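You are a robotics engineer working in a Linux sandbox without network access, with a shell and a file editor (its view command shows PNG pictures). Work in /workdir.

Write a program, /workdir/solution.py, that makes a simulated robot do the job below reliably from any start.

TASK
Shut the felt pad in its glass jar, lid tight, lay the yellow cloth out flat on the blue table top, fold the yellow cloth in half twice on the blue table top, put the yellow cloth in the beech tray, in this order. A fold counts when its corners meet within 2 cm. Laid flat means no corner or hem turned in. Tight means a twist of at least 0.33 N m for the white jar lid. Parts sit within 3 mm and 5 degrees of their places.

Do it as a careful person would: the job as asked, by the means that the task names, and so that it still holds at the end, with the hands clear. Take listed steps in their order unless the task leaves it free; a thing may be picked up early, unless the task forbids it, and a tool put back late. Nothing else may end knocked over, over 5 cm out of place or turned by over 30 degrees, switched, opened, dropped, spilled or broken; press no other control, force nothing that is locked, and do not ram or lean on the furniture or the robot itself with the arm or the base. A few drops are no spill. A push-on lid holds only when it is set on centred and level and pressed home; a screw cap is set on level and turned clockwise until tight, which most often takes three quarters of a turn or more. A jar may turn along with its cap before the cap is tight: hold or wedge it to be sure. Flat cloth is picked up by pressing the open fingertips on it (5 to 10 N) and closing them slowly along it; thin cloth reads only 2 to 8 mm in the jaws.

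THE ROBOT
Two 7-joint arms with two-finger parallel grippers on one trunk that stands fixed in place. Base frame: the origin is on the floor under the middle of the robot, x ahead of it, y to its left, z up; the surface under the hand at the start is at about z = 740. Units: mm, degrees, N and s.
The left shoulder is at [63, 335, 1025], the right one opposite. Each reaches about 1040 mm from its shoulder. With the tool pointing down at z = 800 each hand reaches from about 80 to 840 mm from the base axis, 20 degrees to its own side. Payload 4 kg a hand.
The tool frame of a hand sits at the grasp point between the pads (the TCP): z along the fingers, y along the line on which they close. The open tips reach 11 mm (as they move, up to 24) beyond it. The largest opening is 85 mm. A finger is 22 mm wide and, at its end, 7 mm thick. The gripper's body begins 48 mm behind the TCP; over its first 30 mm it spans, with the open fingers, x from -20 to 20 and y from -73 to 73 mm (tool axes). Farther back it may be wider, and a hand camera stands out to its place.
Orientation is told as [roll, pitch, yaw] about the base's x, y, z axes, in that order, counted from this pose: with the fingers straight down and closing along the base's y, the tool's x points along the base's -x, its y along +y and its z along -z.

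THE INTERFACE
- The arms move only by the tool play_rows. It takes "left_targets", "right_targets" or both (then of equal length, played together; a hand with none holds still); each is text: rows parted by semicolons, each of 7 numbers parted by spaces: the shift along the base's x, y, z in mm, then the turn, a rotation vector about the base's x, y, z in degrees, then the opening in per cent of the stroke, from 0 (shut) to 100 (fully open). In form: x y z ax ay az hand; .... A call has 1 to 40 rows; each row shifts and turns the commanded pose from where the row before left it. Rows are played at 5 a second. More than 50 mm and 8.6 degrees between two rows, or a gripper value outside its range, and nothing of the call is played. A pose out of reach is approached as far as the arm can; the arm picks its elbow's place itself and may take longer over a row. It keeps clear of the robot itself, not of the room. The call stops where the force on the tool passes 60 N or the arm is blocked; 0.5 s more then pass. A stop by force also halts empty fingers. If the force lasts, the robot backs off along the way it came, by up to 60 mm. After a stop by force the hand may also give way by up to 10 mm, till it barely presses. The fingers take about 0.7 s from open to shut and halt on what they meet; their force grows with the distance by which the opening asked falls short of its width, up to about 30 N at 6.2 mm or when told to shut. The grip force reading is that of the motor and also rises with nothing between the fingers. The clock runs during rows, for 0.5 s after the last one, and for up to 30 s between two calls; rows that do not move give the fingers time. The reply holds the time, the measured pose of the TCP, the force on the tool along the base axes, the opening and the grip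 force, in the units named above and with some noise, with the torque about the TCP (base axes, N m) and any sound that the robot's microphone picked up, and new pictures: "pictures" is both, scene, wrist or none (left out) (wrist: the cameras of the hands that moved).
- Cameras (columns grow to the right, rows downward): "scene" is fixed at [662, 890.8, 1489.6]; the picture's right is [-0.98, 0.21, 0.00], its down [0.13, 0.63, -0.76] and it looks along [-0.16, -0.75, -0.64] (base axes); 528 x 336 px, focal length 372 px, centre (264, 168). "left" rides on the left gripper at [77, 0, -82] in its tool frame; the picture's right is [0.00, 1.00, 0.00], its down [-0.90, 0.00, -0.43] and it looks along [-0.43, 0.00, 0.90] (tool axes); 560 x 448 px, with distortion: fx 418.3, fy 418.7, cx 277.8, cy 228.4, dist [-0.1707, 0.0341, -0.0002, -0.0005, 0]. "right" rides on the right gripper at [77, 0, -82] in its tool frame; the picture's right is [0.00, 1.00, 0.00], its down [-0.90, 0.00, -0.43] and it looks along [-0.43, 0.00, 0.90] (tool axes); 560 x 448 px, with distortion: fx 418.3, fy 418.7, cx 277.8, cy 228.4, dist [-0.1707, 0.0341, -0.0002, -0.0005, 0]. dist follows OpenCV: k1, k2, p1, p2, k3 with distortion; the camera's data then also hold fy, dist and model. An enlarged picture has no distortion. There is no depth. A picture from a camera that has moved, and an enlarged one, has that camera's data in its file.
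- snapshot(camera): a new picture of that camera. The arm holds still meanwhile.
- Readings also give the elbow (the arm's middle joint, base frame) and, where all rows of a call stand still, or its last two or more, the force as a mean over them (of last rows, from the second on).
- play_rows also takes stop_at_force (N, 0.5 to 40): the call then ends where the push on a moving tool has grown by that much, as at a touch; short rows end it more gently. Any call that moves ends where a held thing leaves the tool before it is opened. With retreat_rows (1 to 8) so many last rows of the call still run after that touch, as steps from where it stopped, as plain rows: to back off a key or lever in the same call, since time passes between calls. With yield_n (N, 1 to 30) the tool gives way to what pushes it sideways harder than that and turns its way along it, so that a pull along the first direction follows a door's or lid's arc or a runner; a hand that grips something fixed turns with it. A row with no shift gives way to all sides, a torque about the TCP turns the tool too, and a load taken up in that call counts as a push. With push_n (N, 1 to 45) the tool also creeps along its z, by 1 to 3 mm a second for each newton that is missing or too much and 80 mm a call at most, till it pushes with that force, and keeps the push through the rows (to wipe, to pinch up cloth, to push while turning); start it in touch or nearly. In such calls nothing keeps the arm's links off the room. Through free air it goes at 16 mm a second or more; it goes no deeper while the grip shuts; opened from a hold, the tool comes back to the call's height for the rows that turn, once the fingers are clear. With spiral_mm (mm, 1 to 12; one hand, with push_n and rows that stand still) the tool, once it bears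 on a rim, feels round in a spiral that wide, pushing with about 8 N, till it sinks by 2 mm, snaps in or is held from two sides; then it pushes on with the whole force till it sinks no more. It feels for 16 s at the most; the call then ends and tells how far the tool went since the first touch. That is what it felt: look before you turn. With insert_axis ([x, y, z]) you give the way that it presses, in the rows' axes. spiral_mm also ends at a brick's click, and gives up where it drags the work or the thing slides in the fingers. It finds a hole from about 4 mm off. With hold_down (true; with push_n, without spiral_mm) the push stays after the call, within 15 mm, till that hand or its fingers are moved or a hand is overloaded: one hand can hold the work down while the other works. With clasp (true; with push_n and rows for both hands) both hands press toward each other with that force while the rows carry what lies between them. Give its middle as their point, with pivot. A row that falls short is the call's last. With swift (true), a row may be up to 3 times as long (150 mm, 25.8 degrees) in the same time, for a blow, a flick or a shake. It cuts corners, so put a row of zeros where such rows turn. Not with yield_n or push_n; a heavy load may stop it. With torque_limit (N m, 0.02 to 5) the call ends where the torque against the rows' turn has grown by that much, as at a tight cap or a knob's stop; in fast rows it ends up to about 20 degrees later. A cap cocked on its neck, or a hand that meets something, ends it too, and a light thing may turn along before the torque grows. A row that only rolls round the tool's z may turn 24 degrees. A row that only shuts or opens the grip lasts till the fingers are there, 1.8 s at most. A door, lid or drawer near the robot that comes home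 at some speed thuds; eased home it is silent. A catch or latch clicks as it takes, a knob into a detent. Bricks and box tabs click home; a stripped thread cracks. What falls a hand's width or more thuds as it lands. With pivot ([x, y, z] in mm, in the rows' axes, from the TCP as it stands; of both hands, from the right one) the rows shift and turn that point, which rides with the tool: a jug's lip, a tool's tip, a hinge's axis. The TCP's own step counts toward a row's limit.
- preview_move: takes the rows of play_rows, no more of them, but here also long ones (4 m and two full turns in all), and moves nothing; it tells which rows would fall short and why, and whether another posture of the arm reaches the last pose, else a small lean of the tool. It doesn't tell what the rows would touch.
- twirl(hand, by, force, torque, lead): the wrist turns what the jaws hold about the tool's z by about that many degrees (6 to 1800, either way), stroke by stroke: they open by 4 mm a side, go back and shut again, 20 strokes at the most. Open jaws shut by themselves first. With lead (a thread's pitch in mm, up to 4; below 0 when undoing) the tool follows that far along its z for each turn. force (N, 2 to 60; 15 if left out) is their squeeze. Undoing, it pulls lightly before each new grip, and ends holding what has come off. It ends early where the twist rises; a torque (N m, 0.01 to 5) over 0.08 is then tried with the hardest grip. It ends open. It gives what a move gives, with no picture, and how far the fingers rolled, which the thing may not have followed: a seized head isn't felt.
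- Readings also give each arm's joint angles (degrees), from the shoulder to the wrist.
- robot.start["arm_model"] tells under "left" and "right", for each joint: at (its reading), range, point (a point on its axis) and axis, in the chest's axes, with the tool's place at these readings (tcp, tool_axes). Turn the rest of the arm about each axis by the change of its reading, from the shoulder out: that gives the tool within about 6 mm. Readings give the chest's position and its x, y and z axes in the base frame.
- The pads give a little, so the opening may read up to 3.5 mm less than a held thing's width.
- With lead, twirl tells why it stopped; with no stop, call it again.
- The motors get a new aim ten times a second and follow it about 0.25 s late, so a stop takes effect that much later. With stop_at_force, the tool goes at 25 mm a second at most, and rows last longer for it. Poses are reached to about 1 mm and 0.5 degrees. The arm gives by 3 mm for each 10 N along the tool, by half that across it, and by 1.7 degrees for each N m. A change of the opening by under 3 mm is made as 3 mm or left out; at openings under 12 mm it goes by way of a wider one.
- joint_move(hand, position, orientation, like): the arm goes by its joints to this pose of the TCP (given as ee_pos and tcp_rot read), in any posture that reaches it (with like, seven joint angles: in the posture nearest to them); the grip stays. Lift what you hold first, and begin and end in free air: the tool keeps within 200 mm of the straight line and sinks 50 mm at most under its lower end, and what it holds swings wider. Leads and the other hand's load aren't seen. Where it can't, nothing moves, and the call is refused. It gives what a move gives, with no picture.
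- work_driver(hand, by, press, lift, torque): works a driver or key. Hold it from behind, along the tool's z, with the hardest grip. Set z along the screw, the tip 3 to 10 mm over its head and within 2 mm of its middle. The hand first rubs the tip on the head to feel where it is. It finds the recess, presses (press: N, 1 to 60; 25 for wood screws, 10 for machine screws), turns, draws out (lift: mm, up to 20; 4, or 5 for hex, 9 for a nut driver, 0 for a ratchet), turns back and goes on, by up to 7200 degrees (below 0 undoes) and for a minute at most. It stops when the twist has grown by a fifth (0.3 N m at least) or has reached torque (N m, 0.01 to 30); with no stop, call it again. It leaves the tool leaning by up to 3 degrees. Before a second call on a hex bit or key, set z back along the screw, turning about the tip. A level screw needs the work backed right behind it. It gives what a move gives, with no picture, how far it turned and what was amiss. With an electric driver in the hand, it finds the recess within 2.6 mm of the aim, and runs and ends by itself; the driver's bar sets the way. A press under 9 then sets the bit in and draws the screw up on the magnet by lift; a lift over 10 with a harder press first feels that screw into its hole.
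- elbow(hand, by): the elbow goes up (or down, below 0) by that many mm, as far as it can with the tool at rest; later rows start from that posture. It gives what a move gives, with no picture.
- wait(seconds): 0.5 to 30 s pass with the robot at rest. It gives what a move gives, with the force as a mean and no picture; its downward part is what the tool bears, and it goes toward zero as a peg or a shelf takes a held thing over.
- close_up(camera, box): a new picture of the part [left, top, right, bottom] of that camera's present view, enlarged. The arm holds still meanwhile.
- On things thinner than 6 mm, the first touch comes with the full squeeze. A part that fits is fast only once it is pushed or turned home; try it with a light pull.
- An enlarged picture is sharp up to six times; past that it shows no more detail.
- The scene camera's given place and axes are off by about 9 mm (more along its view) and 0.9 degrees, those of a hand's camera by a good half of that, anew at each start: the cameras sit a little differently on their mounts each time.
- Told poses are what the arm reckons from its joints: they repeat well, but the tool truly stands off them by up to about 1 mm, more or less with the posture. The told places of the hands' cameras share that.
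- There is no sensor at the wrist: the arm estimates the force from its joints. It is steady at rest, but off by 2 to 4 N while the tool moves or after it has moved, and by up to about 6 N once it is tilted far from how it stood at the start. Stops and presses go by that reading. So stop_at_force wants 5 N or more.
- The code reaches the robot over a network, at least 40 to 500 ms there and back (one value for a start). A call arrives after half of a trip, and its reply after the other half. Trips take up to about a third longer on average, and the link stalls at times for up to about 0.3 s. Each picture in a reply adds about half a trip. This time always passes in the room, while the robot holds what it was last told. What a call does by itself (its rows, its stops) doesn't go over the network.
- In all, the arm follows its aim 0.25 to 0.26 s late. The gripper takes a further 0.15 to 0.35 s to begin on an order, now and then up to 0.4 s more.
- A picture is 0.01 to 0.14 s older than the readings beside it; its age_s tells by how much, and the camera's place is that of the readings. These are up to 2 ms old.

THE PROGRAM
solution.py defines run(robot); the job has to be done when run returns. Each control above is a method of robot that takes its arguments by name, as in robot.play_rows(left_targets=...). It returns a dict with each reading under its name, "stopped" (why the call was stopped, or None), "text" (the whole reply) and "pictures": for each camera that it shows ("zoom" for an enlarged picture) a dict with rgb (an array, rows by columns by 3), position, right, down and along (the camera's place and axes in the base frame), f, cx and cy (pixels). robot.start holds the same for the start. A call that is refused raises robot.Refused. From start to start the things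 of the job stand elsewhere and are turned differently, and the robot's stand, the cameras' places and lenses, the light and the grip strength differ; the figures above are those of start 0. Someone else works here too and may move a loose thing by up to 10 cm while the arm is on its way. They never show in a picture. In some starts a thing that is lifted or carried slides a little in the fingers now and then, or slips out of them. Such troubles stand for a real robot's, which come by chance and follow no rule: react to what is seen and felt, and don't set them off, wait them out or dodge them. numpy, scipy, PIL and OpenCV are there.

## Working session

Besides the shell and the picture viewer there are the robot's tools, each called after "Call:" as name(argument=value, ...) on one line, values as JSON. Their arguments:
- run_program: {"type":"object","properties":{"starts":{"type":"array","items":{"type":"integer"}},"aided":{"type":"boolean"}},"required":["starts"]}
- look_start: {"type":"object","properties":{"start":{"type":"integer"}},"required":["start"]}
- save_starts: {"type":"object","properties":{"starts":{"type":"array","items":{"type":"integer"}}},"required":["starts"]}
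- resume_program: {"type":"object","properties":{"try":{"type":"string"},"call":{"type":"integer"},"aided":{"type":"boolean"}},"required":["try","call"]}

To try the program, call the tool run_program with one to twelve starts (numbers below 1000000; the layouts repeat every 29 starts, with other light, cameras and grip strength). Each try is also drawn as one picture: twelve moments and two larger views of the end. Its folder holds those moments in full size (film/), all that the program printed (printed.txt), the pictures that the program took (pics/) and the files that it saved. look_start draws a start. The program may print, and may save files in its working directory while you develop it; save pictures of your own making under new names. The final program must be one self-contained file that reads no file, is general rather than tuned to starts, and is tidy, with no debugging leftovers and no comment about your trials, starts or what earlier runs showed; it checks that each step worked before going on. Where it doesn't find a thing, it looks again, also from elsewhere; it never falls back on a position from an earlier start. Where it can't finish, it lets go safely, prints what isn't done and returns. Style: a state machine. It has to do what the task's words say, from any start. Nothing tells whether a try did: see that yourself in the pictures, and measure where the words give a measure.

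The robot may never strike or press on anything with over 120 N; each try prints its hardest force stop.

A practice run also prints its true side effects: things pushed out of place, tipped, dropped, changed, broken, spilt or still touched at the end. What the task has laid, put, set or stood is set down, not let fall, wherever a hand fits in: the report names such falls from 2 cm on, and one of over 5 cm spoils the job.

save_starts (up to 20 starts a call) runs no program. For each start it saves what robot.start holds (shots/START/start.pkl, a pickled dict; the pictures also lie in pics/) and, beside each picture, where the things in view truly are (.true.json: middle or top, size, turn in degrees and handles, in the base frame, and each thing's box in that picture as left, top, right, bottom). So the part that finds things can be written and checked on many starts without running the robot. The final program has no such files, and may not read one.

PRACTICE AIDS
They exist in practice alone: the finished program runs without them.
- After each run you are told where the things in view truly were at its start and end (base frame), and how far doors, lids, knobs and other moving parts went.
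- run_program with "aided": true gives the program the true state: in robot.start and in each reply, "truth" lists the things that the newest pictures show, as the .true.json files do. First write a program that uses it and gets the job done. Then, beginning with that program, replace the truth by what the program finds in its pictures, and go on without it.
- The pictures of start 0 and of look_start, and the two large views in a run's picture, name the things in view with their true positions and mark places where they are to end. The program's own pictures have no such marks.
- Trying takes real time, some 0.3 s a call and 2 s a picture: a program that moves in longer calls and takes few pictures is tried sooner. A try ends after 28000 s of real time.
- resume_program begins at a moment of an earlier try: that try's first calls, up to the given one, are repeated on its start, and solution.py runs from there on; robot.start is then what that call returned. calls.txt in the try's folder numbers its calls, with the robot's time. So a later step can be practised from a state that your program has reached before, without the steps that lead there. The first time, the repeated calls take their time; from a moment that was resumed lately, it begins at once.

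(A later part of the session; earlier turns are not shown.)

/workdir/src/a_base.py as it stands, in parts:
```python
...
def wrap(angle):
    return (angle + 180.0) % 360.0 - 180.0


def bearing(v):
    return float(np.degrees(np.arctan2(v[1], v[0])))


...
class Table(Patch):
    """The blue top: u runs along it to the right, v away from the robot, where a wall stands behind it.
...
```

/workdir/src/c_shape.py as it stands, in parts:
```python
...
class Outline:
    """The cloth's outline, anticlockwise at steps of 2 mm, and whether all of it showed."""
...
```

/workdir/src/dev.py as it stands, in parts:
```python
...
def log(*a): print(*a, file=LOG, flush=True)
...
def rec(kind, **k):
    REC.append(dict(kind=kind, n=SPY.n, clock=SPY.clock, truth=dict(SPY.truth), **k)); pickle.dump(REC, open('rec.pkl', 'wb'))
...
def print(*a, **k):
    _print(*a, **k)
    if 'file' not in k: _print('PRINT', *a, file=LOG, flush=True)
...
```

```bash
cd /workdir; python tools/sum.py 074 | sed -E 's/<search.*<park [0-9]+>//; s/x{6,}/x+/g'
```

```text
074 145  <flatte 230> 0.26 [195S t17f w90] >341 0.60 {A} [330S t127W w0] >339x 0.89 {B} [343S t-93W w90] >359 0.93 {A} [350S t93W w0] >355x 0.91 SW1 0.98 {B} [315S t-10W w90] >325 0.94 SW2 0.99 {A} [334S t95W w90] >354 0.92 SW1 0.94 {B} [326S t-98W w90] >322 0.93 SW1 0.98 {A} [353S t97W w90] >362 0.84 {B} [354S t81W w0] >355x 0.88 {A} [291S t-7W w90] >312 0.80 {B} [310S t96W w0] >314x 0.95 SW2 1.00F [FOLD 331 t95 w90] <second 1033>xxxx 0.49(est 18 true 27,46) <unfold 1046> {A} [319S t91W w0] !unfold: the fingers caught more than the top layer! 0.48(est 31 true max 351) {B} [315S t89W w0] !unfold: the fingers caught more than the top layer!
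074 146  <flatte 216> 0.25 [178S t36f w90] >322 0.53x {B} [342S t-138W w90] >351xxxxx 0.86 {A} [352S t93W w0] >356x 0.83 {B} [352S t-94W w90] >352 0.87 {A} [348S t90W w0] >352x 0.96 SW2 1.00F [FOLD 329 t-8 w90] <second 649> 0.51(est 10 true 3,8) [FOLD 156 t0 w0] !second_fold: the fingers caught more than the top layer! 0.48(est 37 true 4,20) [FOLD 157 t-3 w0] !second_fold: the fingers caught more than the top layer! 0.45(est 75 true 4,21) [FOLD 157 t-1 w0] !second_fold: the fingers caught more than the top layer! 0.41(est 120 true 4,19) [FOLD 157 t-3 w0] !second_fold: the fingers caught more than the top layer! 0.37(est 160 true 9,18) [FOLD 157 t-4 w0] !second_fold: the fingers caught more than the top layer! 0.36(est 179 true 20,21) [FOLD 157 t-2 w0] !second_fold: the fingers caught more than the top layer! 0.34(est 197 true 18,23) <unfold 969> [221 t-4f w90] <flatte 1015> 0.32 {B} [282S t-2W w90] >327 0.46 {A} [327S t92W w0] >335x
074 147  <flatte 226> 0.26 [190S t17 w90] >301 0.69 {B} [277S t124W w90] >286 0.80 {A} [334S t99W w90] >347 0.79 {B} [314S t79W w0] >323x 0.92 {A} [345S t-92W w90] >340 0.82 {B} [345S t-85W w-180] >345x 0.87 {A} [351S t92W w90] >351 0.83 {B} [347S t-90W w-180] >348x 0.82 {A} [356S t90W w90] >350 0.86 {B} [347S t85W w0] >350x 0.91 SW2 0.94 {A} [288S t1W w90] >323 0.84 {B} [327S t-100W w-180] >329 0.91 SW2 0.91 {A} [289S t-1W w90] >329 0.96 SW1 0.99F [FOLD 351 t1 w-90] <second 1124> 0.51(est 2 true 4,9)xx [FOLD 149 t-0 w0] !second_fold: the fingers caught more than the top layer! 0.49(est 26 true 19,19)x [FOLD 146 t1 w0] <stow 1224> 0.27(est 32 true max 60) <unfold 1232>
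074 148  <flatte 257> 0.21 [175S t8f w90] >282 0.40 [239 t47f w90] 0.42 [185 t-76f w90] 0.50 [186 t-14f w90] 0.61 {A} [305S t-109W w90] !flatten: the fingers caught no cloth! 0.63 {B} [294S t-109W w90] >313 0.95 {A} [320S t-94W w90] >317 0.98 SW1 1.00F [FOLD 331 t7 w-90] <second 698> 0.51(est 1 true 2,5) [FOLD 159 t-0 w0] !second_fold: stopped in row 40 (right hand): the arm was blo! <flatte 754>xxxx 0.19 [84S t-62f w90] >86 0.26 [160 t-43f w90] 0.48 [186 t84f w90] 0.59 [0 t-18 w-180] 0.32 {B} [318S t-20W w90] >374 0.45 {A} [260S t56W w0] >277x 0.54 [289 t-1f w90] 0.70 {B} [292S t-86W w-180] >291x
074 150  <flatte 242> 0.19 [116S t22 w90] >142 0.38 [257 t55f w90] 0.58 {B} [281S t14W w90] >372 0.76 {A} [348S t118W w0] >353x 0.95 SW2 0.99F [FOLD 327 t-3 w90] <second 539>xxxx 0.50(est 4 true 5,7) [FOLD 159 t0 w0] <stow 599> 0.25(est 17 true max 18) [STOW right -14] <check 640> 0.25(est 11 true max 19) <unfold 643> [154 t-69 w90] <flatte 686> 0.57 {B} [309S t-87W w90] >330 0.82 {A} [331S t89W w0] >334x 0.90 {B} [326S t-93W w90] >322 0.90 {A} [329S t91W w0] >334x 0.89 {B} [325S t-92W w90] >320 0.88 {A} [326S t89W w0] >331x 0.86 {B} [327S t-89W w90] >322 0.85x+ {A} [321S t-3W w90] >323
074 151  <flatte 225> 0.26 [113S t13f w90] >247 0.41 [284 t-20f w90] 0.30 {B} [288S t-7W w90] !flatten: the fingers caught no cloth! 0.32 {A} [274S t-5W w90] >322 0.36 {B} [308S t10W w90] >330 0.35 [0 t-5 w0] 0.44 {A} [340S t73W w0] >373x 0.63 {B} [286S t-26W w90] >334 0.91 {A} [329S t-79W w-180] >334x 0.90 {B} [319S t95W w90] >323 0.99 SW1 1.02F [FOLD 335 t-4 w90] <second 813> 0.51(est 0 true 2,3) [FOLD 160 t0 w0] !second_fold: the fingers caught more than the top layer! 0.45(est 73 true 2,3) [FOLD 159 t3 w0] !second_fold: the fingers caught more than the top layer! 0.39(est 147 true 2,3) [FOLD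 159 t7 w0] !second_fold: the fingers caught more than the top layer! 0.34(est 205 true 5,7) [FOLD 159 t7 w0] !second_fold: the fingers caught more than the top layer! 0.30(est 246 true 5,20) [FOLD 156 t8 w0] !second_fold: the fingers caught more than the top layer! 0.26(est 293 true 8,27) <unfold 1060> [188 t2f w90] !unfold: the fingers caught no cloth! 0.27(est 282 true max 238) [184 t-0f w90] <flatte 1134>
074 153  <flatte 240> 0.22 [166S t63f w90] >257 0.49 {A} [320S t-54W w-180] >343 0.89 {B} [343S t76W w90] >354 0.97 SW2 0.99 {A} [317S t81W w90] >326 0.95 {B} [335S t-87W w-180] >336 0.84 {A} [337S t88W w90] >337 0.90 SW2 0.93 {B} [328S t-89W w-180] >332 0.81 {A} [336S t86W w90] >337 0.82 {B} [327S t-84W w-180] >331 0.79 {A} [308S t85W w90] >308 0.81 {B} [330S t-92W w-180] >332 0.81 {A} [334S t86W w90] >339 0.83 {B} [328S t-90W w-180] >333
074 154  <flatte 278> 0.21 [157S t-63 w90] >206 0.65xxxxx {B} [302S t-89W w90] >305 0.91 SW2 0.94 {A} [352S t93W w0] >356x 0.94 SW1 1.00Fx+ {B} [323S t-8W w90] >332 0.88x+ {A} [302S t-89W w90] >319 0.85x+ {B} [326S t4W w90] >330 0.87x+ {A} [347S t3W w90] >356 0.78x+ {B} [325S t2W w90] >331 0.80x+ {A} [318S t-1W w90] >320 0.65x+ {B} [323S t2W w90] >331 0.64x+ [0 t81 w0] 0.35 {A} [326S t9W w90] >372 0.43x+ [244 t48f w90] 0.54 [245 t-1 w90] !flatten: the fingers caught no cloth!
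074 155  <flatte 232> 0.26 [209S t-56 w-180] >365 0.47 {B} [347S t-2W w-180] >374 0.47 [0 t28 w-180] 0.33 {A} [340S t-76W w-180] >374 0.39 [0 t110 w-180] 0.45 [150S t-22f w-180] >169 0.58 [218 t24f w-180] 0.67 {B} [280S t2W w0] >351 0.74 {A} [312S t3W w0] >323 0.72 {B} [325S t-14W w0] >341 0.73 {A} [283S t13W w-180] >285 0.85 {B} [343S t-9W w0] >348 0.81 {A} [313S t7W w-180] >326 0.76 {B} [321S t-4W w0] >322
074 156  <flatte 307> 0.21x [139S t-24 w0] >318 0.76 {A} [329S t-90W w90] >344 0.90 SW1 1.00x+ {B} [320S t9W w0] >328 0.86 {A} [307S t-5W w0] >332 0.77 {B} [278S t-91W w90] >279 0.83xx {A} [330S t87W w0] >329 0.92 SW2 0.92 {B} [331S t7W w-180] >333x 0.90 {A} [316S t-1W w0] >318 0.92 SW2 0.90 {B} [336S t3W w-180] >336 0.97 {A} [334S t6W w0] >336 0.86 {B} [331S t1W w-180] >333
074 161  <flatte 219> 0.22 [187S t-31 w-180] !flatten: the fingers caught no cloth! 0.23 [157S t-28 w-180] >267 0.44 [265 t11f w-180] 0.80 {A} [269S t6W w-180] >296 0.84 {B} [306S t3W w0] >308 0.92 {A} [313S t2W w-180] >311 0.92 SW3 1.00 {B} [325S t4W w0] >325 0.94 SW1 0.97 {A} [309S t8W w-180] >308 0.95 SW1 0.93 {B} [332S t-6W w0] >335 0.88 {A} [308S t-3W w-180] >316xxxxx !flatten: joint_move was refused: it found no way there; noth!xxx 0.98 SW1 1.00Fxxxx [FOLD 331 t-5 w0] <second 1079> 0.50(est 14 true 8,13) SLIDET 0.49(est 15 true 9,13) SLIDET 0.50(est 15 true 8,14) <unfold 1121>
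074 165  <flatte 270> 0.23 [170S t45f w90] >366 0.40 [254 t37f w90] 0.62 {A} [337S t-71W w-180] >358x 0.93 SW1 0.95 {B} [352S t92W w90] >356 0.81 {A} [351S t89W w0] >357x 0.81 {B} [356S t-92W w90] >360 0.91 SW1 0.93 {A} [356S t96W w0] >357x 0.78x+ [131 t2f w90] 0.54xx [166 t101f w90] 0.50 [131 t-74 w90] 0.42xxx [0 t-77 w-180] 0.33x+ {B} [267S t-7W w90] >291
```

```bash
cd /workdir && cat src/c_shape.py; cat tools/df.py; R="0 30" python tools/df.py 074
```

```text
def find_tray(view, table):
    """The tray by its rim, or None if it does not show whole."""
    xy = table.grid(2.0, 30.0)
    wood = ndimage.binary_fill_holes(view.sample(view.wooden, xy, TRAY_RIM) > 0.5)
    found = blobs(cv2.morphologyEx(wood.astype(np.uint8), cv2.MORPH_OPEN,
                                   cv2.getStructuringElement(cv2.MORPH_ELLIPSE, (31, 31))))
    tray = Patch.around(xy[found[0][:, 1], found[0][:, 0]]) if found else None
    return replace(tray, half=TRAY_HALF) if tray and np.abs(tray.half - TRAY_HALF).max() < 15.0 else None


@dataclass
class Corner:
    """A place on the cloth's outline to take it by: the way along the line to be held, the way into the cloth,
    and the best angle between the latter and the line on which the fingers close. The fingers stand `inset` along
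    that line, the outer one `outer` into the cloth. An `exact` pinch can't be turned or shifted to fit."""
    point: np.ndarray
    along: np.ndarray
    inward: np.ndarray
    angle: float = 0.0
    inset: float = 9.0
    outer: float = 7.0
    exact: bool = False
    opening: float = PINCH
    layered: bool = False
    single: bool = False
    loose: bool = False
    roll: float = 0.0


@dataclass
class Outline:
    """The cloth's outline, anticlockwise at steps of 2 mm, and whether all of it showed."""
    points: np.ndarray
    whole: bool = True

    @staticmethod
    def through(points, whole=True):
        points = np.vstack([points, points[:1]])
        lengths = np.concatenate([[0.0], np.cumsum(np.linalg.norm(np.diff(points, axis=0), axis=1))])
        marks = np.arange(0.0, lengths[-1], 2.0)
        return Outline(np.column_stack([np.interp(marks, lengths, points[:, k]) for k in (0, 1)]), whole)

    @staticmethod
    def find(view, table, level=TOP + 2.0):
        xy = table.grid(1.0, 60.0)
        yellow = ndimage.binary_closing(view.yellow, iterations=2)
        yellow &= ndimage.binary_dilation(ndimage.binary_erosion(yellow, iterations=2), iterations=5)
        found = blobs(view.sample(yellow, xy, level) > 0.5, least=2500)
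        if not found:
            return None
        rows, columns = found[0][::-1, 1], found[0][::-1, 0]
        hidden = view.sample(ndimage.binary_dilation(view.hidden, iterations=3), xy[rows, columns][None], level)[0] > 0
        on_top = (np.abs(table.local(xy[rows, columns])) < table.half - 8.0).all(1)
        points = ndimage.gaussian_filter1d(xy[rows, columns], 1.2, axis=0, mode="wrap")
        return Outline.through(points, not (hidden & on_top).any())

    @property
    def share(self):
        """The part of the cloth's full area that the outline encloses."""
        return cv2.contourArea(self.points.astype(np.float32)) / CLOTH.prod()

    @property
    def middle(self):
        moments = cv2.moments(self.points.astype(np.float32))
        return np.array([moments["m10"], moments["m01"]]) / moments["m00"]

    def depth(self, xy):
        """How far inside of the outline a place lies."""
        return cv2.pointPolygonTest(self.points.astype(np.float32), (float(xy[0]), float(xy[1])), True)

    def stretch(self, index, sense, start, end):
        """The points from start to end mm on from the index, forward (sense 1) or back (sense -1)."""
        return self.points[(index + sense * np.arange(int(start / 2), int(end / 2) + 1)) % len(self.points)]

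    def way(self, index, sense, start=6.0, end=36.0):
        """The way that the outline takes from the index."""
        run = self.stretch(index, sense, start, end)
        return unit(run[len(run) // 2:].mean(0) - run[:len(run) // 2].mean(0))

    def angle(self, index):
        """The inner angle of the outline at the index."""
        return (bearing(self.way(index, -1)) - bearing(self.way(index, 1))) % 360.0

    def tips(self, reach=7, apart=17):
        """The indices of the outline's outer corners, judged over `reach` steps to each side and so many steps apart."""
        before, after = self.points - np.roll(self.points, reach, 0), np.roll(self.points, -reach, 0) - self.points
        turns = wrap(np.degrees(np.arctan2(after[:, 1], after[:, 0]) - np.arctan2(before[:, 1], before[:, 0])))
        return np.flatnonzero((turns > 25.0) & (turns == ndimage.maximum_filter1d(turns, apart, mode="wrap")))

    def stagger(self, corner):
        """How far apart the tips of the layers show round this corner of a folded cloth."""
        tips = self.points[self.tips(3, 7)]
        tips = tips[np.linalg.norm(tips - corner, axis=1) < 70.0]
        return cdist(tips, tips).max() if len(tips) else np.inf

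    def straight(self, index, sense):
        """For how many mm the outline runs on from the index without a bend."""
        run = self.stretch(index, sense, 0.0, 410.0) - self.points[index]
        bows = np.abs(run @ left_of(units(run).T)) * (np.arange(len(run))[:, None] <= np.arange(len(run)))
        bent = bows.max(0) > 4.0 + 0.035 * np.linalg.norm(run, axis=1)
        return 2.0 * (np.argmax(bent) - 1 if bent.any() else len(run) - 1)

    def corner(self, first, second):
        """The corner that points out between two ways at right angles, by the stretches of outline next to it."""
        index = int((self.points @ (first + second)).argmax())
        near = self.stretch(index, 1, -40.0, 40.0)
        return first * np.percentile(near @ first, 88) + second * np.percentile(near @ second, 88)

    def corners(self):
        """The four corners of a roughly square-cornered outline, anticlockwise, starting with a long side."""
        box = Patch.around(self.points)
        return np.array([self.corner(box.u * i, box.v * j) for i, j in ((-1, -1), (1, -1), (1, 1), (-1, 1))])


def sides_of(corners):
    return np.linalg.norm(np.roll(corners, -1, 0) - corners, axis=1)


def side_corners(corners, k):
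    """The two corners of the side from the k-th corner of a rectangle to the next."""
    along = unit(corners[(k + 1) % 4] - corners[k])
    return [Corner(corners[k], along, left_of(along)), Corner(corners[(k + 1) % 4], -along, left_of(along))]
# df.py run ... : enlarged views after whole lays, turned so that the held edge is at the top
exec(open('/workdir/tools/v0.py').read())
def ftile(r,way,name,W=int(os.environ.get('W',310)),span=450,gain=2.5):
    v=View(r['zoom'],r['view']['mount'],r['view']['cast']); O=Outline(r['points']); c=Patch.around(O.points).centre
    q=np.array(r['truth']['yellow cloth']['own_corners']); U=-left_of(way)
    sc=span/W; uu,vv=np.meshgrid((np.arange(W)-W/2)*sc,(W/2-np.arange(W))*sc); xy=c+uu[...,None]*U+vv[...,None]*way
    im=v.sample(cv2.GaussianBlur(v.picture['rgb'],(0,0),0.7),xy,TOP+2); g=im[...,:2].mean(2); m=np.median(g[W//2-40:W//2+40,W//2-40:W//2+40])
    im=np.clip(150+(g-m)/m*150*gain,0,255).astype(np.uint8); im=cv2.cvtColor(im,cv2.COLOR_GRAY2BGR)
    px=lambda p:(int((p[:2]-c)@U/sc+W/2),int(W/2-(p[:2]-c)@way/sc))
    for p in q: cv2.circle(im,px(p),3,(0,0,255),1)
    cv2.putText(im,f"{name} {O.share:.3f} o{r['truth']['yellow cloth']['lies_open']}",(2,11),0,0.4,(0,255,255),1)
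    return im
tiles=[]
for a in sys.argv[1:]:
    for d in sorted(glob.glob(f'/workdir/runs/{a}*')):
        R=pickle.load(open(f'{d}/rec.pkl','rb'))
        for i,r in enumerate(R):
            if r['kind']=='look' and i and R[i-1]['kind']=='plan' and not R[i-1]['fold'] and Outline(r['points']).share>0.85:
                P=R[i-1]; T=Table(*r['top']); before=Outline(R[i-2]['points']).share
                tiles.append(ftile(r,P['way'],f"{d.split('start')[1]} n{r['n']} w{wrap(bearing(P['way'])-bearing(T.u)):.0f} {P.get('variant','')} {before:.2f}>"))
a,b=[int(x) for x in os.environ.get('R','0 30').split()]
print(len(tiles)); grid(tiles[a:b],int(os.environ.get('C',6)))
54
```

View /workdir/out/m.png

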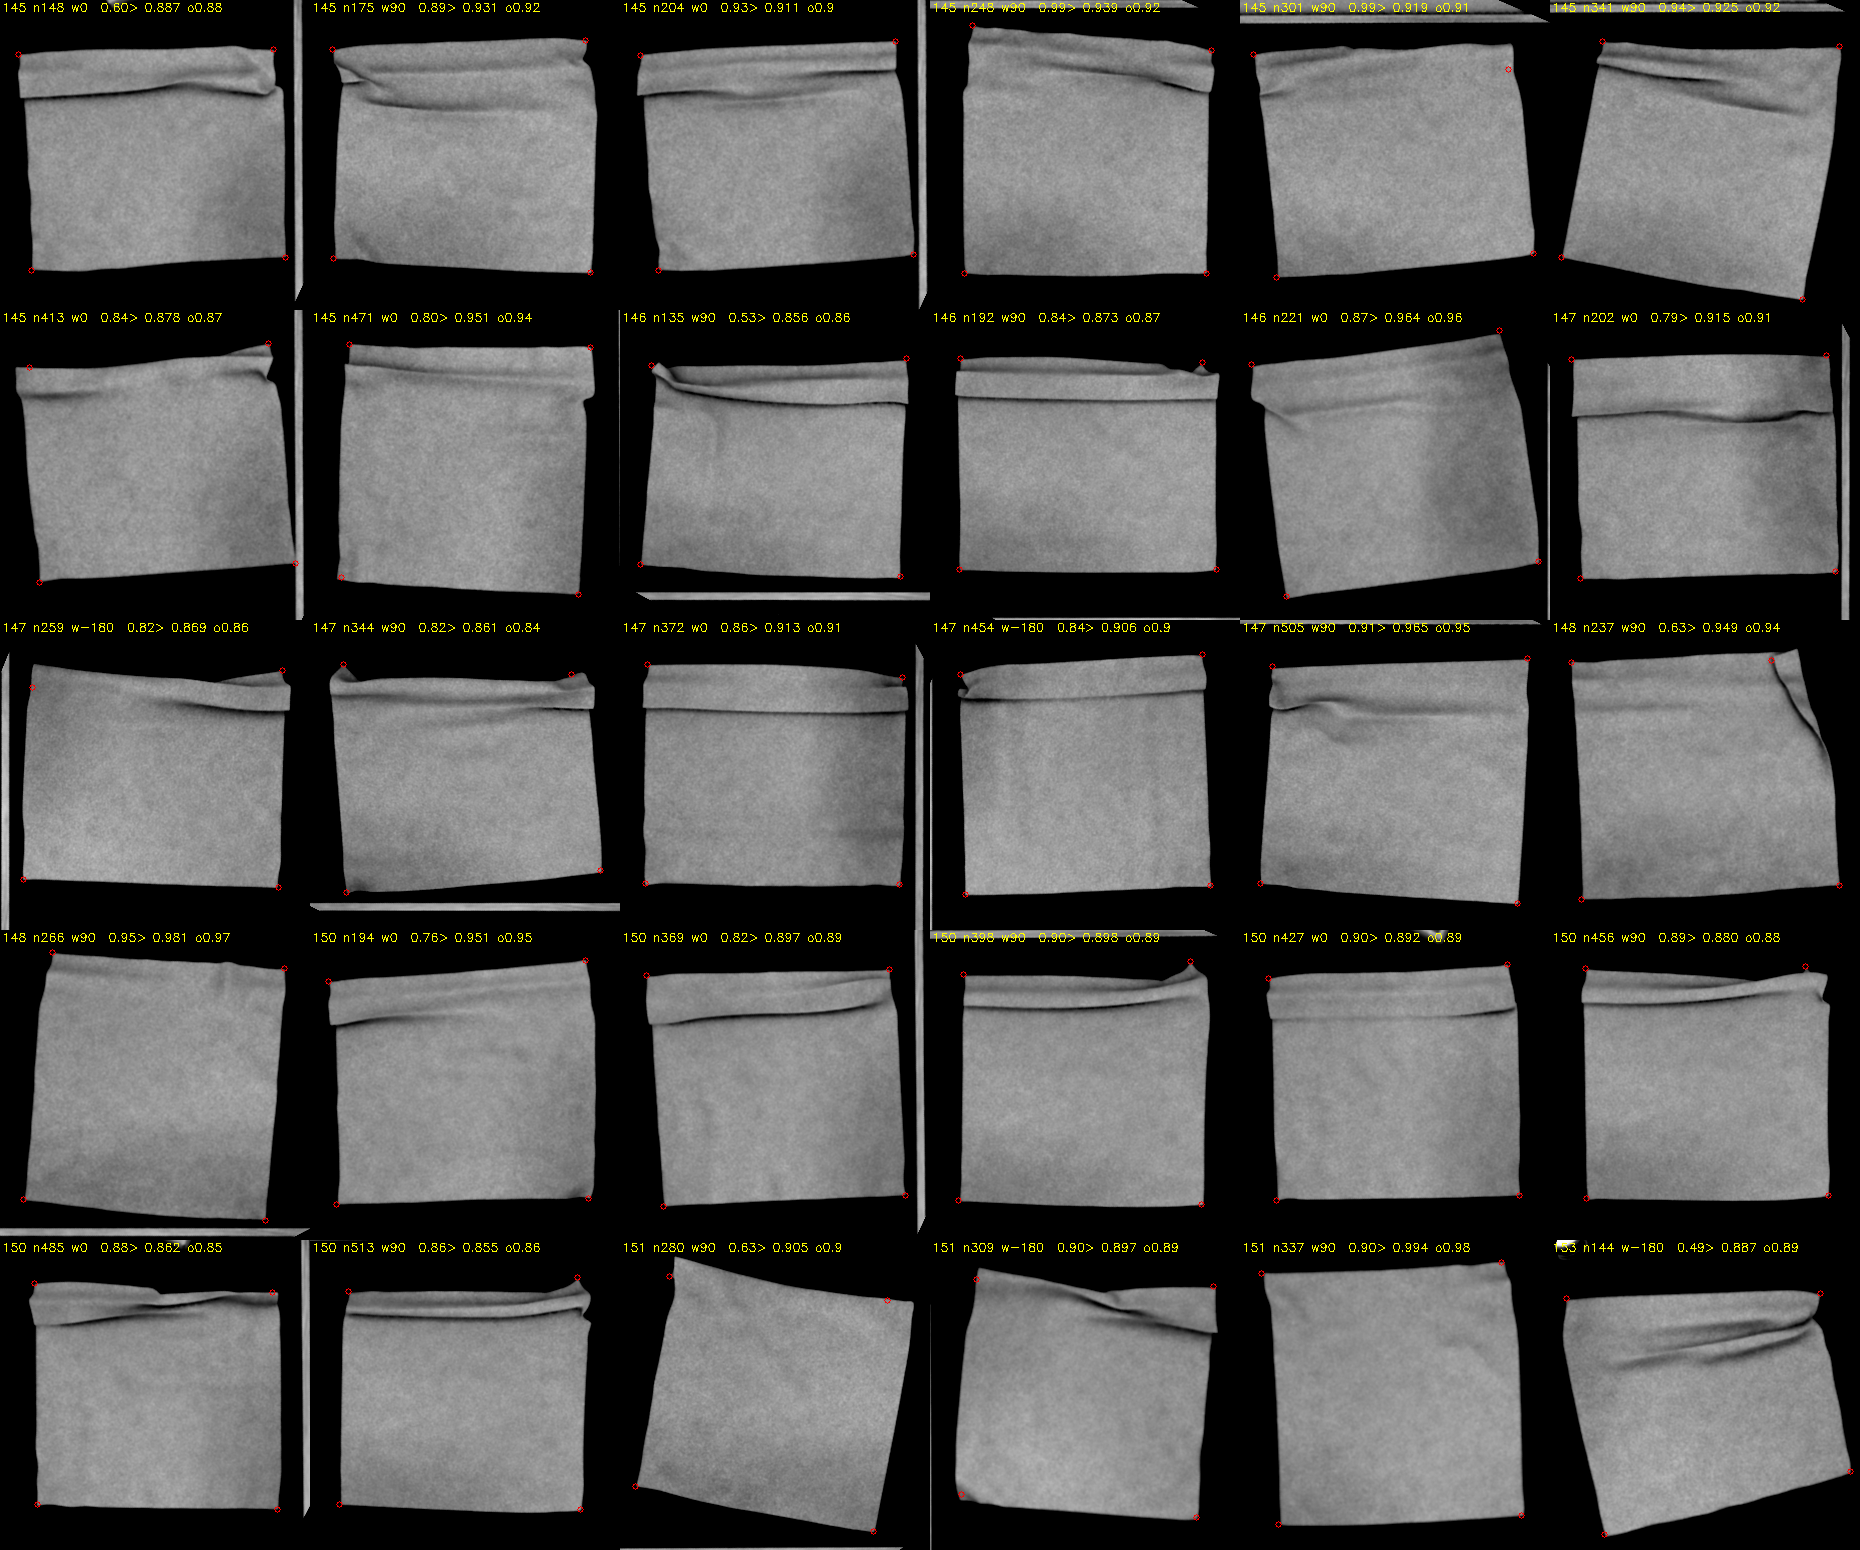

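```bash
cd /workdir && cat > tools/pl.py <<'E'
exec(open('/workdir/tools/v0.py').read())
import re
for a in sys.argv[1:]:
    for d in sorted(glob.glob(f'/workdir/runs/{a}*')):
        R=pickle.load(open(f'{d}/rec.pkl','rb')); V=re.findall(r'VARIANT (\w)',open(d+'/log.txt').read()); o=[]
        for i,r in enumerate(R):
            if r['kind']=='look' and i and R[i-1]['kind']=='plan' and not R[i-1]['fold'] and Outline(r['points']).share>0.78 and R[i-1]['span']>=0:
                P=R[i-1]; T=Table(*r['top']); q=np.array(r['truth']['yellow cloth']['own_corners'])[:,:2]
                s=np.sort((q-P['edge'])@P['way']); o.append(f"w{wrap(bearing(P['way'])-bearing(T.u)):.0f} {Outline(r['points']).share:.2f} {s.round().astype(int).tolist()}")
        print(d[-3:],' | '.join(o[:7]))
E
python tools/pl.py 074; echo; python tools/pl.py 068; python tools/sum.py 068 | sed -E 's/<search.*<park [0-9]+>//; s/x{6,}/x+/g; s/\[[^]]*W ?w?[^]]*\]/W/g; s/>[0-9]{3}x? //g' | cut -c1-600; ls runs/074_start150/my_* | head -20
```

```text
145 w0 0.89 [49, 68, 362, 369] | w90 0.93 [-8, 13, 317, 329] | w0 0.91 [12, 34, 324, 344] | w90 0.94 [27, 28, 351, 386] | w90 0.92 [43, 78, 345, 366] | w90 0.93 [-5, 56, 362, 369] | w90 0.84 [5, 61, 304, 349]
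146 w90 0.86 [0, 18, 307, 317] | w0 0.84 [11, 36, 315, 333] | w90 0.87 [12, 13, 313, 319] | w0 0.96 [-11, 41, 326, 375]
147 w90 0.80 [-4, 68, 322, 355] | w90 0.79 [20, 84, 299, 343] | w0 0.91 [4, 15, 323, 329] | w90 0.82 [13, 44, 301, 329] | w-180 0.87 [11, 22, 301, 326] | w90 0.83 [6, 7, 293, 307] | w-180 0.82 [46, 48, 292, 333]
148 w90 0.95 [7, 28, 352, 354] | w90 0.98 [-10, 20, 355, 378]
150 w0 0.95 [6, 15, 329, 360] | w90 0.82 [30, 34, 331, 336] | w0 0.90 [21, 38, 356, 365] | w90 0.90 [30, 35, 363, 382] | w0 0.89 [25, 31, 347, 367] | w90 0.88 [16, 22, 351, 354] | w0 0.86 [19, 27, 335, 348]
151 w90 0.90 [9, 75, 344, 379] | w-180 0.90 [27, 60, 361, 372] | w90 0.99 [6, 19, 371, 387]
153 w-180 0.89 [28, 120, 372, 379] | w90 0.97 [-33, 46, 315, 356] | w90 0.95 [-1, 20, 357, 361] | w-180 0.84 [73, 81, 364, 365] | w90 0.90 [34, 42, 374, 398] | w-180 0.81 [79, 101, 366, 367] | w90 0.82 [42, 81, 344, 378]
154 w90 0.91 [19, 39, 335, 373] | w0 0.94 [-19, 43, 332, 337] | w90 0.88 [17, 32, 336, 363] | w90 0.85 [38, 57, 344, 374] | w90 0.87 [37, 65, 348, 355] | w90 0.80 [54, 55, 328, 336]
155 w-180 0.85 [18, 79, 324, 347] | w0 0.81 [24, 46, 314, 320]
156 w90 0.90 [15, 41, 329, 343] | w0 0.86 [23, 74, 348, 368] | w90 0.83 [20, 39, 316, 356] | w0 0.92 [23, 58, 368, 391] | w-180 0.90 [24, 49, 356, 360] | w0 0.92 [29, 39, 368, 373] | w-180 0.97 [-1, 38, 368, 376]
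161 w-180 0.80 [-8, 11, 250, 277] | w-180 0.84 [57, 63, 316, 340] | w0 0.92 [14, 23, 339, 355] | w-180 0.92 [-5, 29, 337, 352] | w0 0.94 [-3, 48, 365, 370] | w-180 0.95 [17, 51, 378, 383] | w0 0.88 [6, 34, 335, 358]
165 w-180 0.92 [20, 34, 331, 370] | w90 0.81 [45, 52, 329, 335] | w0 0.81 [66, 75, 336, 338] | w90 0.91 [11, 58, 346, 349] | w0 0.78 [1, 11, 254, 268]

118 w-180 0.99 [-1, 21, 363, 375] | w90 0.94 [-3, 30, 361, 368] | w90 0.97 [-15, 26, 332, 336] | w90 0.97 [-2, 17, 335, 343] | w90 0.93 [31, 48, 322, 387] | w0 0.96 [10, 55, 354, 367] | w90 0.94 [-8, 22, 355, 360]
119 w90 0.82 [-32, -1, 278, 354] | w90 0.92 [17, 46, 367, 371] | w-180 0.92 [-19, -17, 272, 306] | w90 0.88 [7, 38, 303, 304] | w-180 0.85 [18, 18, 267, 308] | w90 0.85 [26, 39, 295, 325] | w-180 1.00 [-19, -17, 328, 332]
120 w0 0.87 [21, 87, 369, 382] | w-180 0.92 [20, 73, 295, 358] | w0 0.88 [-6, 5, 293, 310] | w-180 1.01 [-8, -5, 364, 369] | w-180 1.00 [-7, 1, 365, 375] | w-180 0.97 [14, 16, 374, 379] | w-180 0.98 [-7, 4, 348, 352]
122 w90 1.00 [-1, 1, 366, 369]
126 w0 0.99 [-9, 15, 345, 358] | w0 0.96 [-2, 60, 340, 344] | w0 0.96 [-10, -1, 336, 347] | w0 0.95 [22, 27, 374, 375] | w0 1.00 [-9, -4, 321, 366] | w-180 0.95 [9, 132, 352, 461]
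127 w0 0.79 [37, 161, 357, 376] | w0 0.86 [36, 157, 360, 371] | w0 0.82 [25, 144, 310, 329] | w90 0.84 [34, 34, 304, 326] | w0 1.00 [-9, 2, 325, 341]
131 w0 0.81 [9, 30, 347, 356]
132 w0 0.88 [8, 78, 360, 377] | w0 0.90 [17, 67, 369, 377] | w0 0.90 [11, 55, 362, 365] | w0 0.91 [10, 56, 363, 364] | w0 1.00 [-16, 6, 336, 352]
135 w0 1.00 [-12, 8, 336, 349] | w90 0.92 [-16, 1, 301, 354] | w0 0.97 [29, 31, 362, 368] | w90 1.00 [-10, -9, 362, 364]
136 w90 1.00 [-4, 8, 369, 378]
138 w-180 0.80 [21, 120, 345, 374] | w-180 0.78 [16, 126, 360, 369] | w-180 1.00 [4, 8, 366, 377] | w-180 0.98 [12, 19, 357, 384] | w-180 0.96 [4, 22, 366, 386] | w0 1.02 [-3, -2, 366, 372] | w-180 1.00 [-13, 16, 361, 380]
140 w0 0.99 [14, 42, 368, 380] | w0 0.99 [-31, 7, 300, 352] | w0 0.93 [2, 13, 330, 343] | w0 0.94 [34, 37, 352, 372] | w0 0.96 [4, 7, 347, 348] | w0 0.97 [5, 7, 344, 357] | w0 0.93 [35, 37, 352, 359]
068 118  <flatte 289> 0.26 [188S t16 w90] 0.69xx [290 t-60f w90] 0.66 [260 t-17f w90] 0.69 W 0.99 SW1 0.98 W 0.94 SW2 0.96xx W >355xxxxx !flatten: joint_move was refused: it found no way there; noth!xxx 0.97 SW2 0.98 W 0.97 SW2 0.97 W 0.93 SW3 0.98 W 0.96 SW2 0.90 W 0.94 SW2
068 119  <flatte 457> 0.21 [204S t13f w90] 0.41 [232 t-59f w90] 0.40 [161 t49f w90] 0.52 [171 t88 w90] 0.82 W 0.92 SW1 1.00xx W 0.92 SW1 0.92 W 0.88 W 0.85 W 0.85 W 1.00F [FOLD 328 t-1 w90] <second 1125> 0.50(est 5 true 4,126) [FOLD 161 t22 w22] <stow 1189> 0.25(est 9 true max 15) W !stow: stopped in row 20 (right hand): the force on the tool ! 0.21(est 110 true max 14) <unfold 1248> [0 t12 w-180] <flatte 1283>
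068 120  <flatte 245> 0.24 [125S t-10 w-180] 0.41 W 0.46 [288 t52 w0] 0.86xxxx [293 t5 w-180] 0.92 SW2 0.90 [294 t85 w0] 0.88 W 1.01x+ W 1.00F [FOLD 333 t-89 w90] <second 782> 0.50(est 17 true 2,16) <unfold 788> W <flatte 854>xx 0.58 W 0.97 SW1 1.01F [FOLD 331 t-90 w90] <second 1005> 0.50(est 31 true 29,39) <unfold 1011> W <flatte 1075> 0.98 W 0.97 SW1
068 122  <flatte 280> 0.26 [100S t3f w90] 0.35 [135 t-33f w90] 0.53 [207 t83 w90] 0.64 W 1.00 SW1 0.99F [FOLD 330 t1 w90] <second 589> 0.50(est 4 true 4,11) [FOLD 160 t-0 w0] <stow 660> 0.25(est 11 true max 21) W <check 705> 0.26(est 21 true max 28) <unfold 708> [0 t-3 w-180] <flatte 752> 0.32 W 0.48 [261 t-56f w90] 0.62 [274 t-1 w90] 0.74 [293 t16f w90] 0.69 [273 t-0f w90] 0.64 [271 t2f w90] 0.63 [270 t-3f w90] 0.68 [0 t83 w-180]
068 126  <flatte 225> 0.26 [206S t-59 w-180] 0.46 [157 t15f w-180] 0.56 [154S t-7f w-180] 0.60 [0 t73 w-180] 0.38 W 0.70 W 0.99 SW1 1.00 W 0.96 SW1 0.99 W 0.96 SW1 0.96 W 0.95 SW1 0.96 W 1.00 SW1 0.94 [0 t5f w-180] 0.43 W 0.95 SW1 0.94 [0 t19f w-180] 0.35 [286 t-78 w-180] LOST
068 127  <flatte 230> 0.21xx [183S t-59 w-180] 0.42x+ W 0.79xxxx W 0.86xxxxx W 0.82 W 0.74 W 0.84xxxx W 1.00 SW2 1.01F [FOLD 354 t-88 w90] <second 826> !second_fold: stopped in row 2 (right hand): the arm was bloc! !second_fold: stopped in row 2 (right hand): the arm was bloc! 0.50(est 4 true 13,20) [FOLD 147 t5 w0] <stow 936> 0.31(est 132 true max 131) <unfold 945> [0 t45 w-180] <flatte 984> 0.51 W 0.51 [138 t-4f w90] 0.32 [183S t28 w0] >199
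068 131  <flatte 262> 0.19 [96S t7f w-180] 0.33 [231 t-20f w-180] 0.40 W 0.81 W 0.74 [271 t-6f w-180] !flatten: the fingers caught no cloth! 0.74 [286 t-7f w-180] 0.56 W 0.57 [0 t73 w-180] 0.39 [232 t-65 w-180] 0.42 [265 t-12f w-180] 0.38 [223 t-44f w-180] 0.42 W 0.54 [167 t-63 w-180] 0.68 [121S t-7f w-180] 0.52 [219 t-92f w-180]
068 132  <flatte 243> 0.23 [149S t-33 w-180] 0.28 [153 t-45f w-180] 0.54 [169 t-86 w-180] 0.71 [280 t2f w-180] 0.70 W !flatten: the fingers caught no cloth! 0.69 W 0.88 W 0.90 SW1 0.90 W 0.90 SW2 0.91 W 0.91 SW1 1.01 W 1.00 SW1 1.01F [FOLD 352 t92 w90] <second 1104> 0.52(est 36 true 13,33) <unfold 1111> W <flatte 1185>
068 135  <flatte 297> 0.21 [144S t47f w90] 0.51x+ [273 t44f w90] 0.61 W 1.00 SW2 1.00x+ W 0.93 SW1x 0.96x+ W 0.97xx W 1.00 SW1x 1.01Fx [FOLD 333 t0 w90] <second 836> 0.51(est 1 true 1,3) [FOLD 156 t-0 w-180] <stow 900> 0.27(est 40 true max 38) <unfold 909> [0 t-66 w-180] <flatte 949> 0.32xx W 0.48x+ [151 t72f w90] 0.34 [249S t-26 w90] 0.54x W >319x
068 136  <flatte 247> 0.23 [130S t61 w90] 0.37 [239 t-58f w90] 0.47 [158 t-111 w90] 0.66 W 1.00 SW1 1.01F [FOLD 332 t2 w90] <second 560> 0.50(est 4 true 1,6)x+ <unfold 573>x+ [0 t-91 w-180] <flatte 637> 0.29x+ W 0.41x+ [276 t-68 w90] !flatten: stopped in row 29 (right hand): the force on the to! 0.41x+ [254 t-68 w90] 0.77x+ [292 t85f w90] 0.76x+ [263 t10 w90] 0.65 [267 t-7f w90] 0.64 [272 t-1f w90] 0.67xxx [0 t-89 w-180]
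068 138  <flatte 298> 0.21 [168S t-33f w0] 0.41 W 0.80x [309 t1 w-180] 0.78xxxx Wx+ !flatten: the cloth can't be laid at this span! 0.23 [210 t4 w0] 0.46 W 1.00 SW1 1.00xxxx W !flatten: the fingers caught no cloth! 0.98 SW1 0.98x+ W 0.96 SW1 0.97 W 1.02xx W 1.00xxxx W 0.91 SW2 0.91 [313 t-0 w0] 0.93 SW2
068 140  <flatte 326> 0.26 [178S t-13 w-180] 0.46 [273 t-4 w-180] 0.51 W 0.99 SW2 1.00F [FOLD 353 t92 w90] <second 613> 0.50(est 32 true 17,31) <unfold 620> W <flatte 687> 0.99 W 0.93 SW2 0.95 W 0.94 W 0.96 W LOST 0.97 W 0.93 SW1 0.94 W >321
runs/074_start150/my_186_back_A.png
runs/074_start150/my_361_back_A.png
runs/074_start150/my_390_back_B.png
runs/074_start150/my_419_back_A.png
runs/074_start150/my_448_back_B.png
runs/074_start150/my_477_back_A.png
runs/074_start150/my_505_back_B.png
runs/074_start150/my_569_back_A.png
```

```bash
cd /workdir && grep -n -E "STATE flatten|PLAN|LOOK" runs/074_start150/log.txt | sed -n 18,26p | cut -c1-200; awk '/STATE flatten n=369|STATE flatten n=37[0-9]/{f=1} f{print; c++} c>42{exit}' runs/074_start150/log.txt | cut -c1-260; grep -E "PREVIEW|SLIDE" runs/074_start154/log.txt | cut -c1-250 | awk 'NR>5 && NR<22'
```

```text
256:  LOOK share 0.504 whole True flat False sides [354. 187. 353. 188.] miss 4 TRUE open 0.5 top 753.0 q [[381, 277, 741], [382, -79, 741], [381, -76, 745], [385, 274, 746]] sides [356, 5, 350, 7] di
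259:  PLAN fold True span 159->0.0 cost 148 turn 0 way 0 edge [-215    0] l[-87 -45] cl-0 tilt0 r[ -87 -204] cl-0 tilt8
281:  LOOK share 0.247 whole True flat False sides [187. 176. 188. 172.] miss 17 TRUE open 0.26 top 766.0 q [[504, 233, 742], [509, 230, 741], [504, 215, 741], [508, 230, 748]] sides [5, 15, 17, 7] di
304:  LOOK share 0.249 whole True flat False sides [188. 183. 179. 166.] miss 11 TRUE open 0.26 top 777.0 q [[533, -171, 749], [535, -172, 747], [529, -181, 747], [534, -189, 754]] sides [3, 10, 11, 1
308:  PLAN fold False span 154->0.0 cost 73 turn -69 way 90 edge [ -64 -188] l[235 -68] cl-21 tilt16 r[291  74] cl-21 tilt16
323:STATE flatten n=311 t=686.1 real=1274
325:  LOOK share 0.570 whole True flat False sides [362. 175. 331. 260.] miss None TRUE open 0.57 top 766.0 q [[554, 13, 741], [364, -13, 743], [426, 165, 742], [757, 145, 741]] sides [191, 188, 331, 
329:  PLAN fold False span 309->378.0 cost 44 turn -87 whole way 90 edge [ -94 -188] l[-102 -166] cl-1 tilt16 r[-86 142] cl-2 tilt32
350:STATE flatten n=336 t=741.9 real=1390
[212] PREVIEW can_follow<lay_down left : row 5 (row 5: the arm would meet the other arm; short by 26.0 mm and 23.0 degrees) | right : row 5 (row 5: the arm would meet the other arm; short by 96.0 mm and 22.0 degrees)
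[243] PREVIEW rehearse<pick left : row 6, 7, 8, 9, 10, 11 (row 6: joint 1 at its end (1 is at the shoulder); short by 80.0 mm and 27.0 degrees)
[244] PREVIEW rehearse<pick left : row 6, 7, 8, 9, 10, 11 (row 6: joint 1 at its end (1 is at the shoulder); short by 80.0 mm and 27.0 degrees)
[245] PREVIEW rehearse<pick left : row 2, 3, 4, 5, 6, 7 (row 2: joint 1 at its end (1 is at the shoulder); short by 76.0 mm and 3.0 degrees)
[246] PREVIEW rehearse<pick left : row 2, 3, 4, 5, 6, 7 (row 2: joint 1 at its end (1 is at the shoulder); short by 76.0 mm and 3.0 degrees)
[247] PREVIEW rehearse<pick left : row 6, 7, 8, 9, 10, 11, 12, 13, 14, 15, 16, 17, 18, 19, 20, 21, 22, 23 (row 6: joint 1 at its end (1 is at the shoulder); short by 102.0 mm and 33.0 degrees) | right : row 14, 15, 21, 22, 23 (row 14: the arm would m
[248] PREVIEW rehearse<pick left : row 2, 3, 4, 5, 6, 7, 8, 9, 11 (row 2: joint 1 at its end (1 is at the shoulder); short by 103.0 mm and 3.0 degrees) | right : row 11, 19 (row 11: the arm would meet the other arm; short by 47.0 mm and 9.0 degrees)
[249] PREVIEW rehearse<pick left : row 6, 7, 8, 9, 10, 11, 12, 13, 14, 15, 16, 17, 18, 19, 21, 22 (row 6: joint 1 at its end (1 is at the shoulder); short by 102.0 mm and 33.0 degrees) | right : row 14, 23 (row 14: the arm would meet the other arm; s
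[250] PREVIEW rehearse<pick left : row 2, 3, 4, 5, 6, 7, 8, 9, 11, 19 (row 2: joint 1 at its end (1 is at the shoulder); short by 103.0 mm and 3.0 degrees) | right : row 11, 19 (row 11: the arm would meet the other arm; short by 47.0 mm and 9.0 degre
[251] PREVIEW rehearse<pick left : row 6, 7, 8, 9, 10, 11 (row 6: joint 1 at its end (1 is at the shoulder); short by 80.0 mm and 27.0 degrees)
[252] PREVIEW rehearse<pick left : row 6, 7, 8, 9, 10, 11 (row 6: joint 1 at its end (1 is at the shoulder); short by 80.0 mm and 27.0 degrees)
[253] PREVIEW rehearse<pick left : row 2, 3, 4, 5, 6, 7 (row 2: joint 1 at its end (1 is at the shoulder); short by 76.0 mm and 3.0 degrees)
[254] PREVIEW rehearse<pick left : row 2, 3, 4, 5, 6, 7 (row 2: joint 1 at its end (1 is at the shoulder); short by 76.0 mm and 3.0 degrees)
[255] PREVIEW rehearse<pick left : row 6, 7, 8, 9, 10, 11, 12, 13, 14, 15, 16, 17, 18, 19, 20, 21, 22, 23 (row 6: joint 1 at its end (1 is at the shoulder); short by 102.0 mm and 33.0 degrees) | right : row 14, 22, 23 (row 14: the arm would meet the 
[256] PREVIEW rehearse<pick left : row 2, 3, 4, 5, 6, 7, 8, 9, 12, 19 (row 2: joint 1 at its end (1 is at the shoulder); short by 103.0 mm and 3.0 degrees) | right : row 12, 19 (row 12: the arm would meet the other arm; short by 24.0 mm and 6.0 degre
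[257] PREVIEW rehearse<pick left : row 2, 3, 4, 5, 6, 7, 8, 9, 12, 19 (row 2: joint 1 at its end (1 is at the shoulder); short by 103.0 mm and 3.0 degrees) | right : row 12, 19 (row 12: the arm would meet the other arm; short by 24.0 mm and 6.0 degre
```

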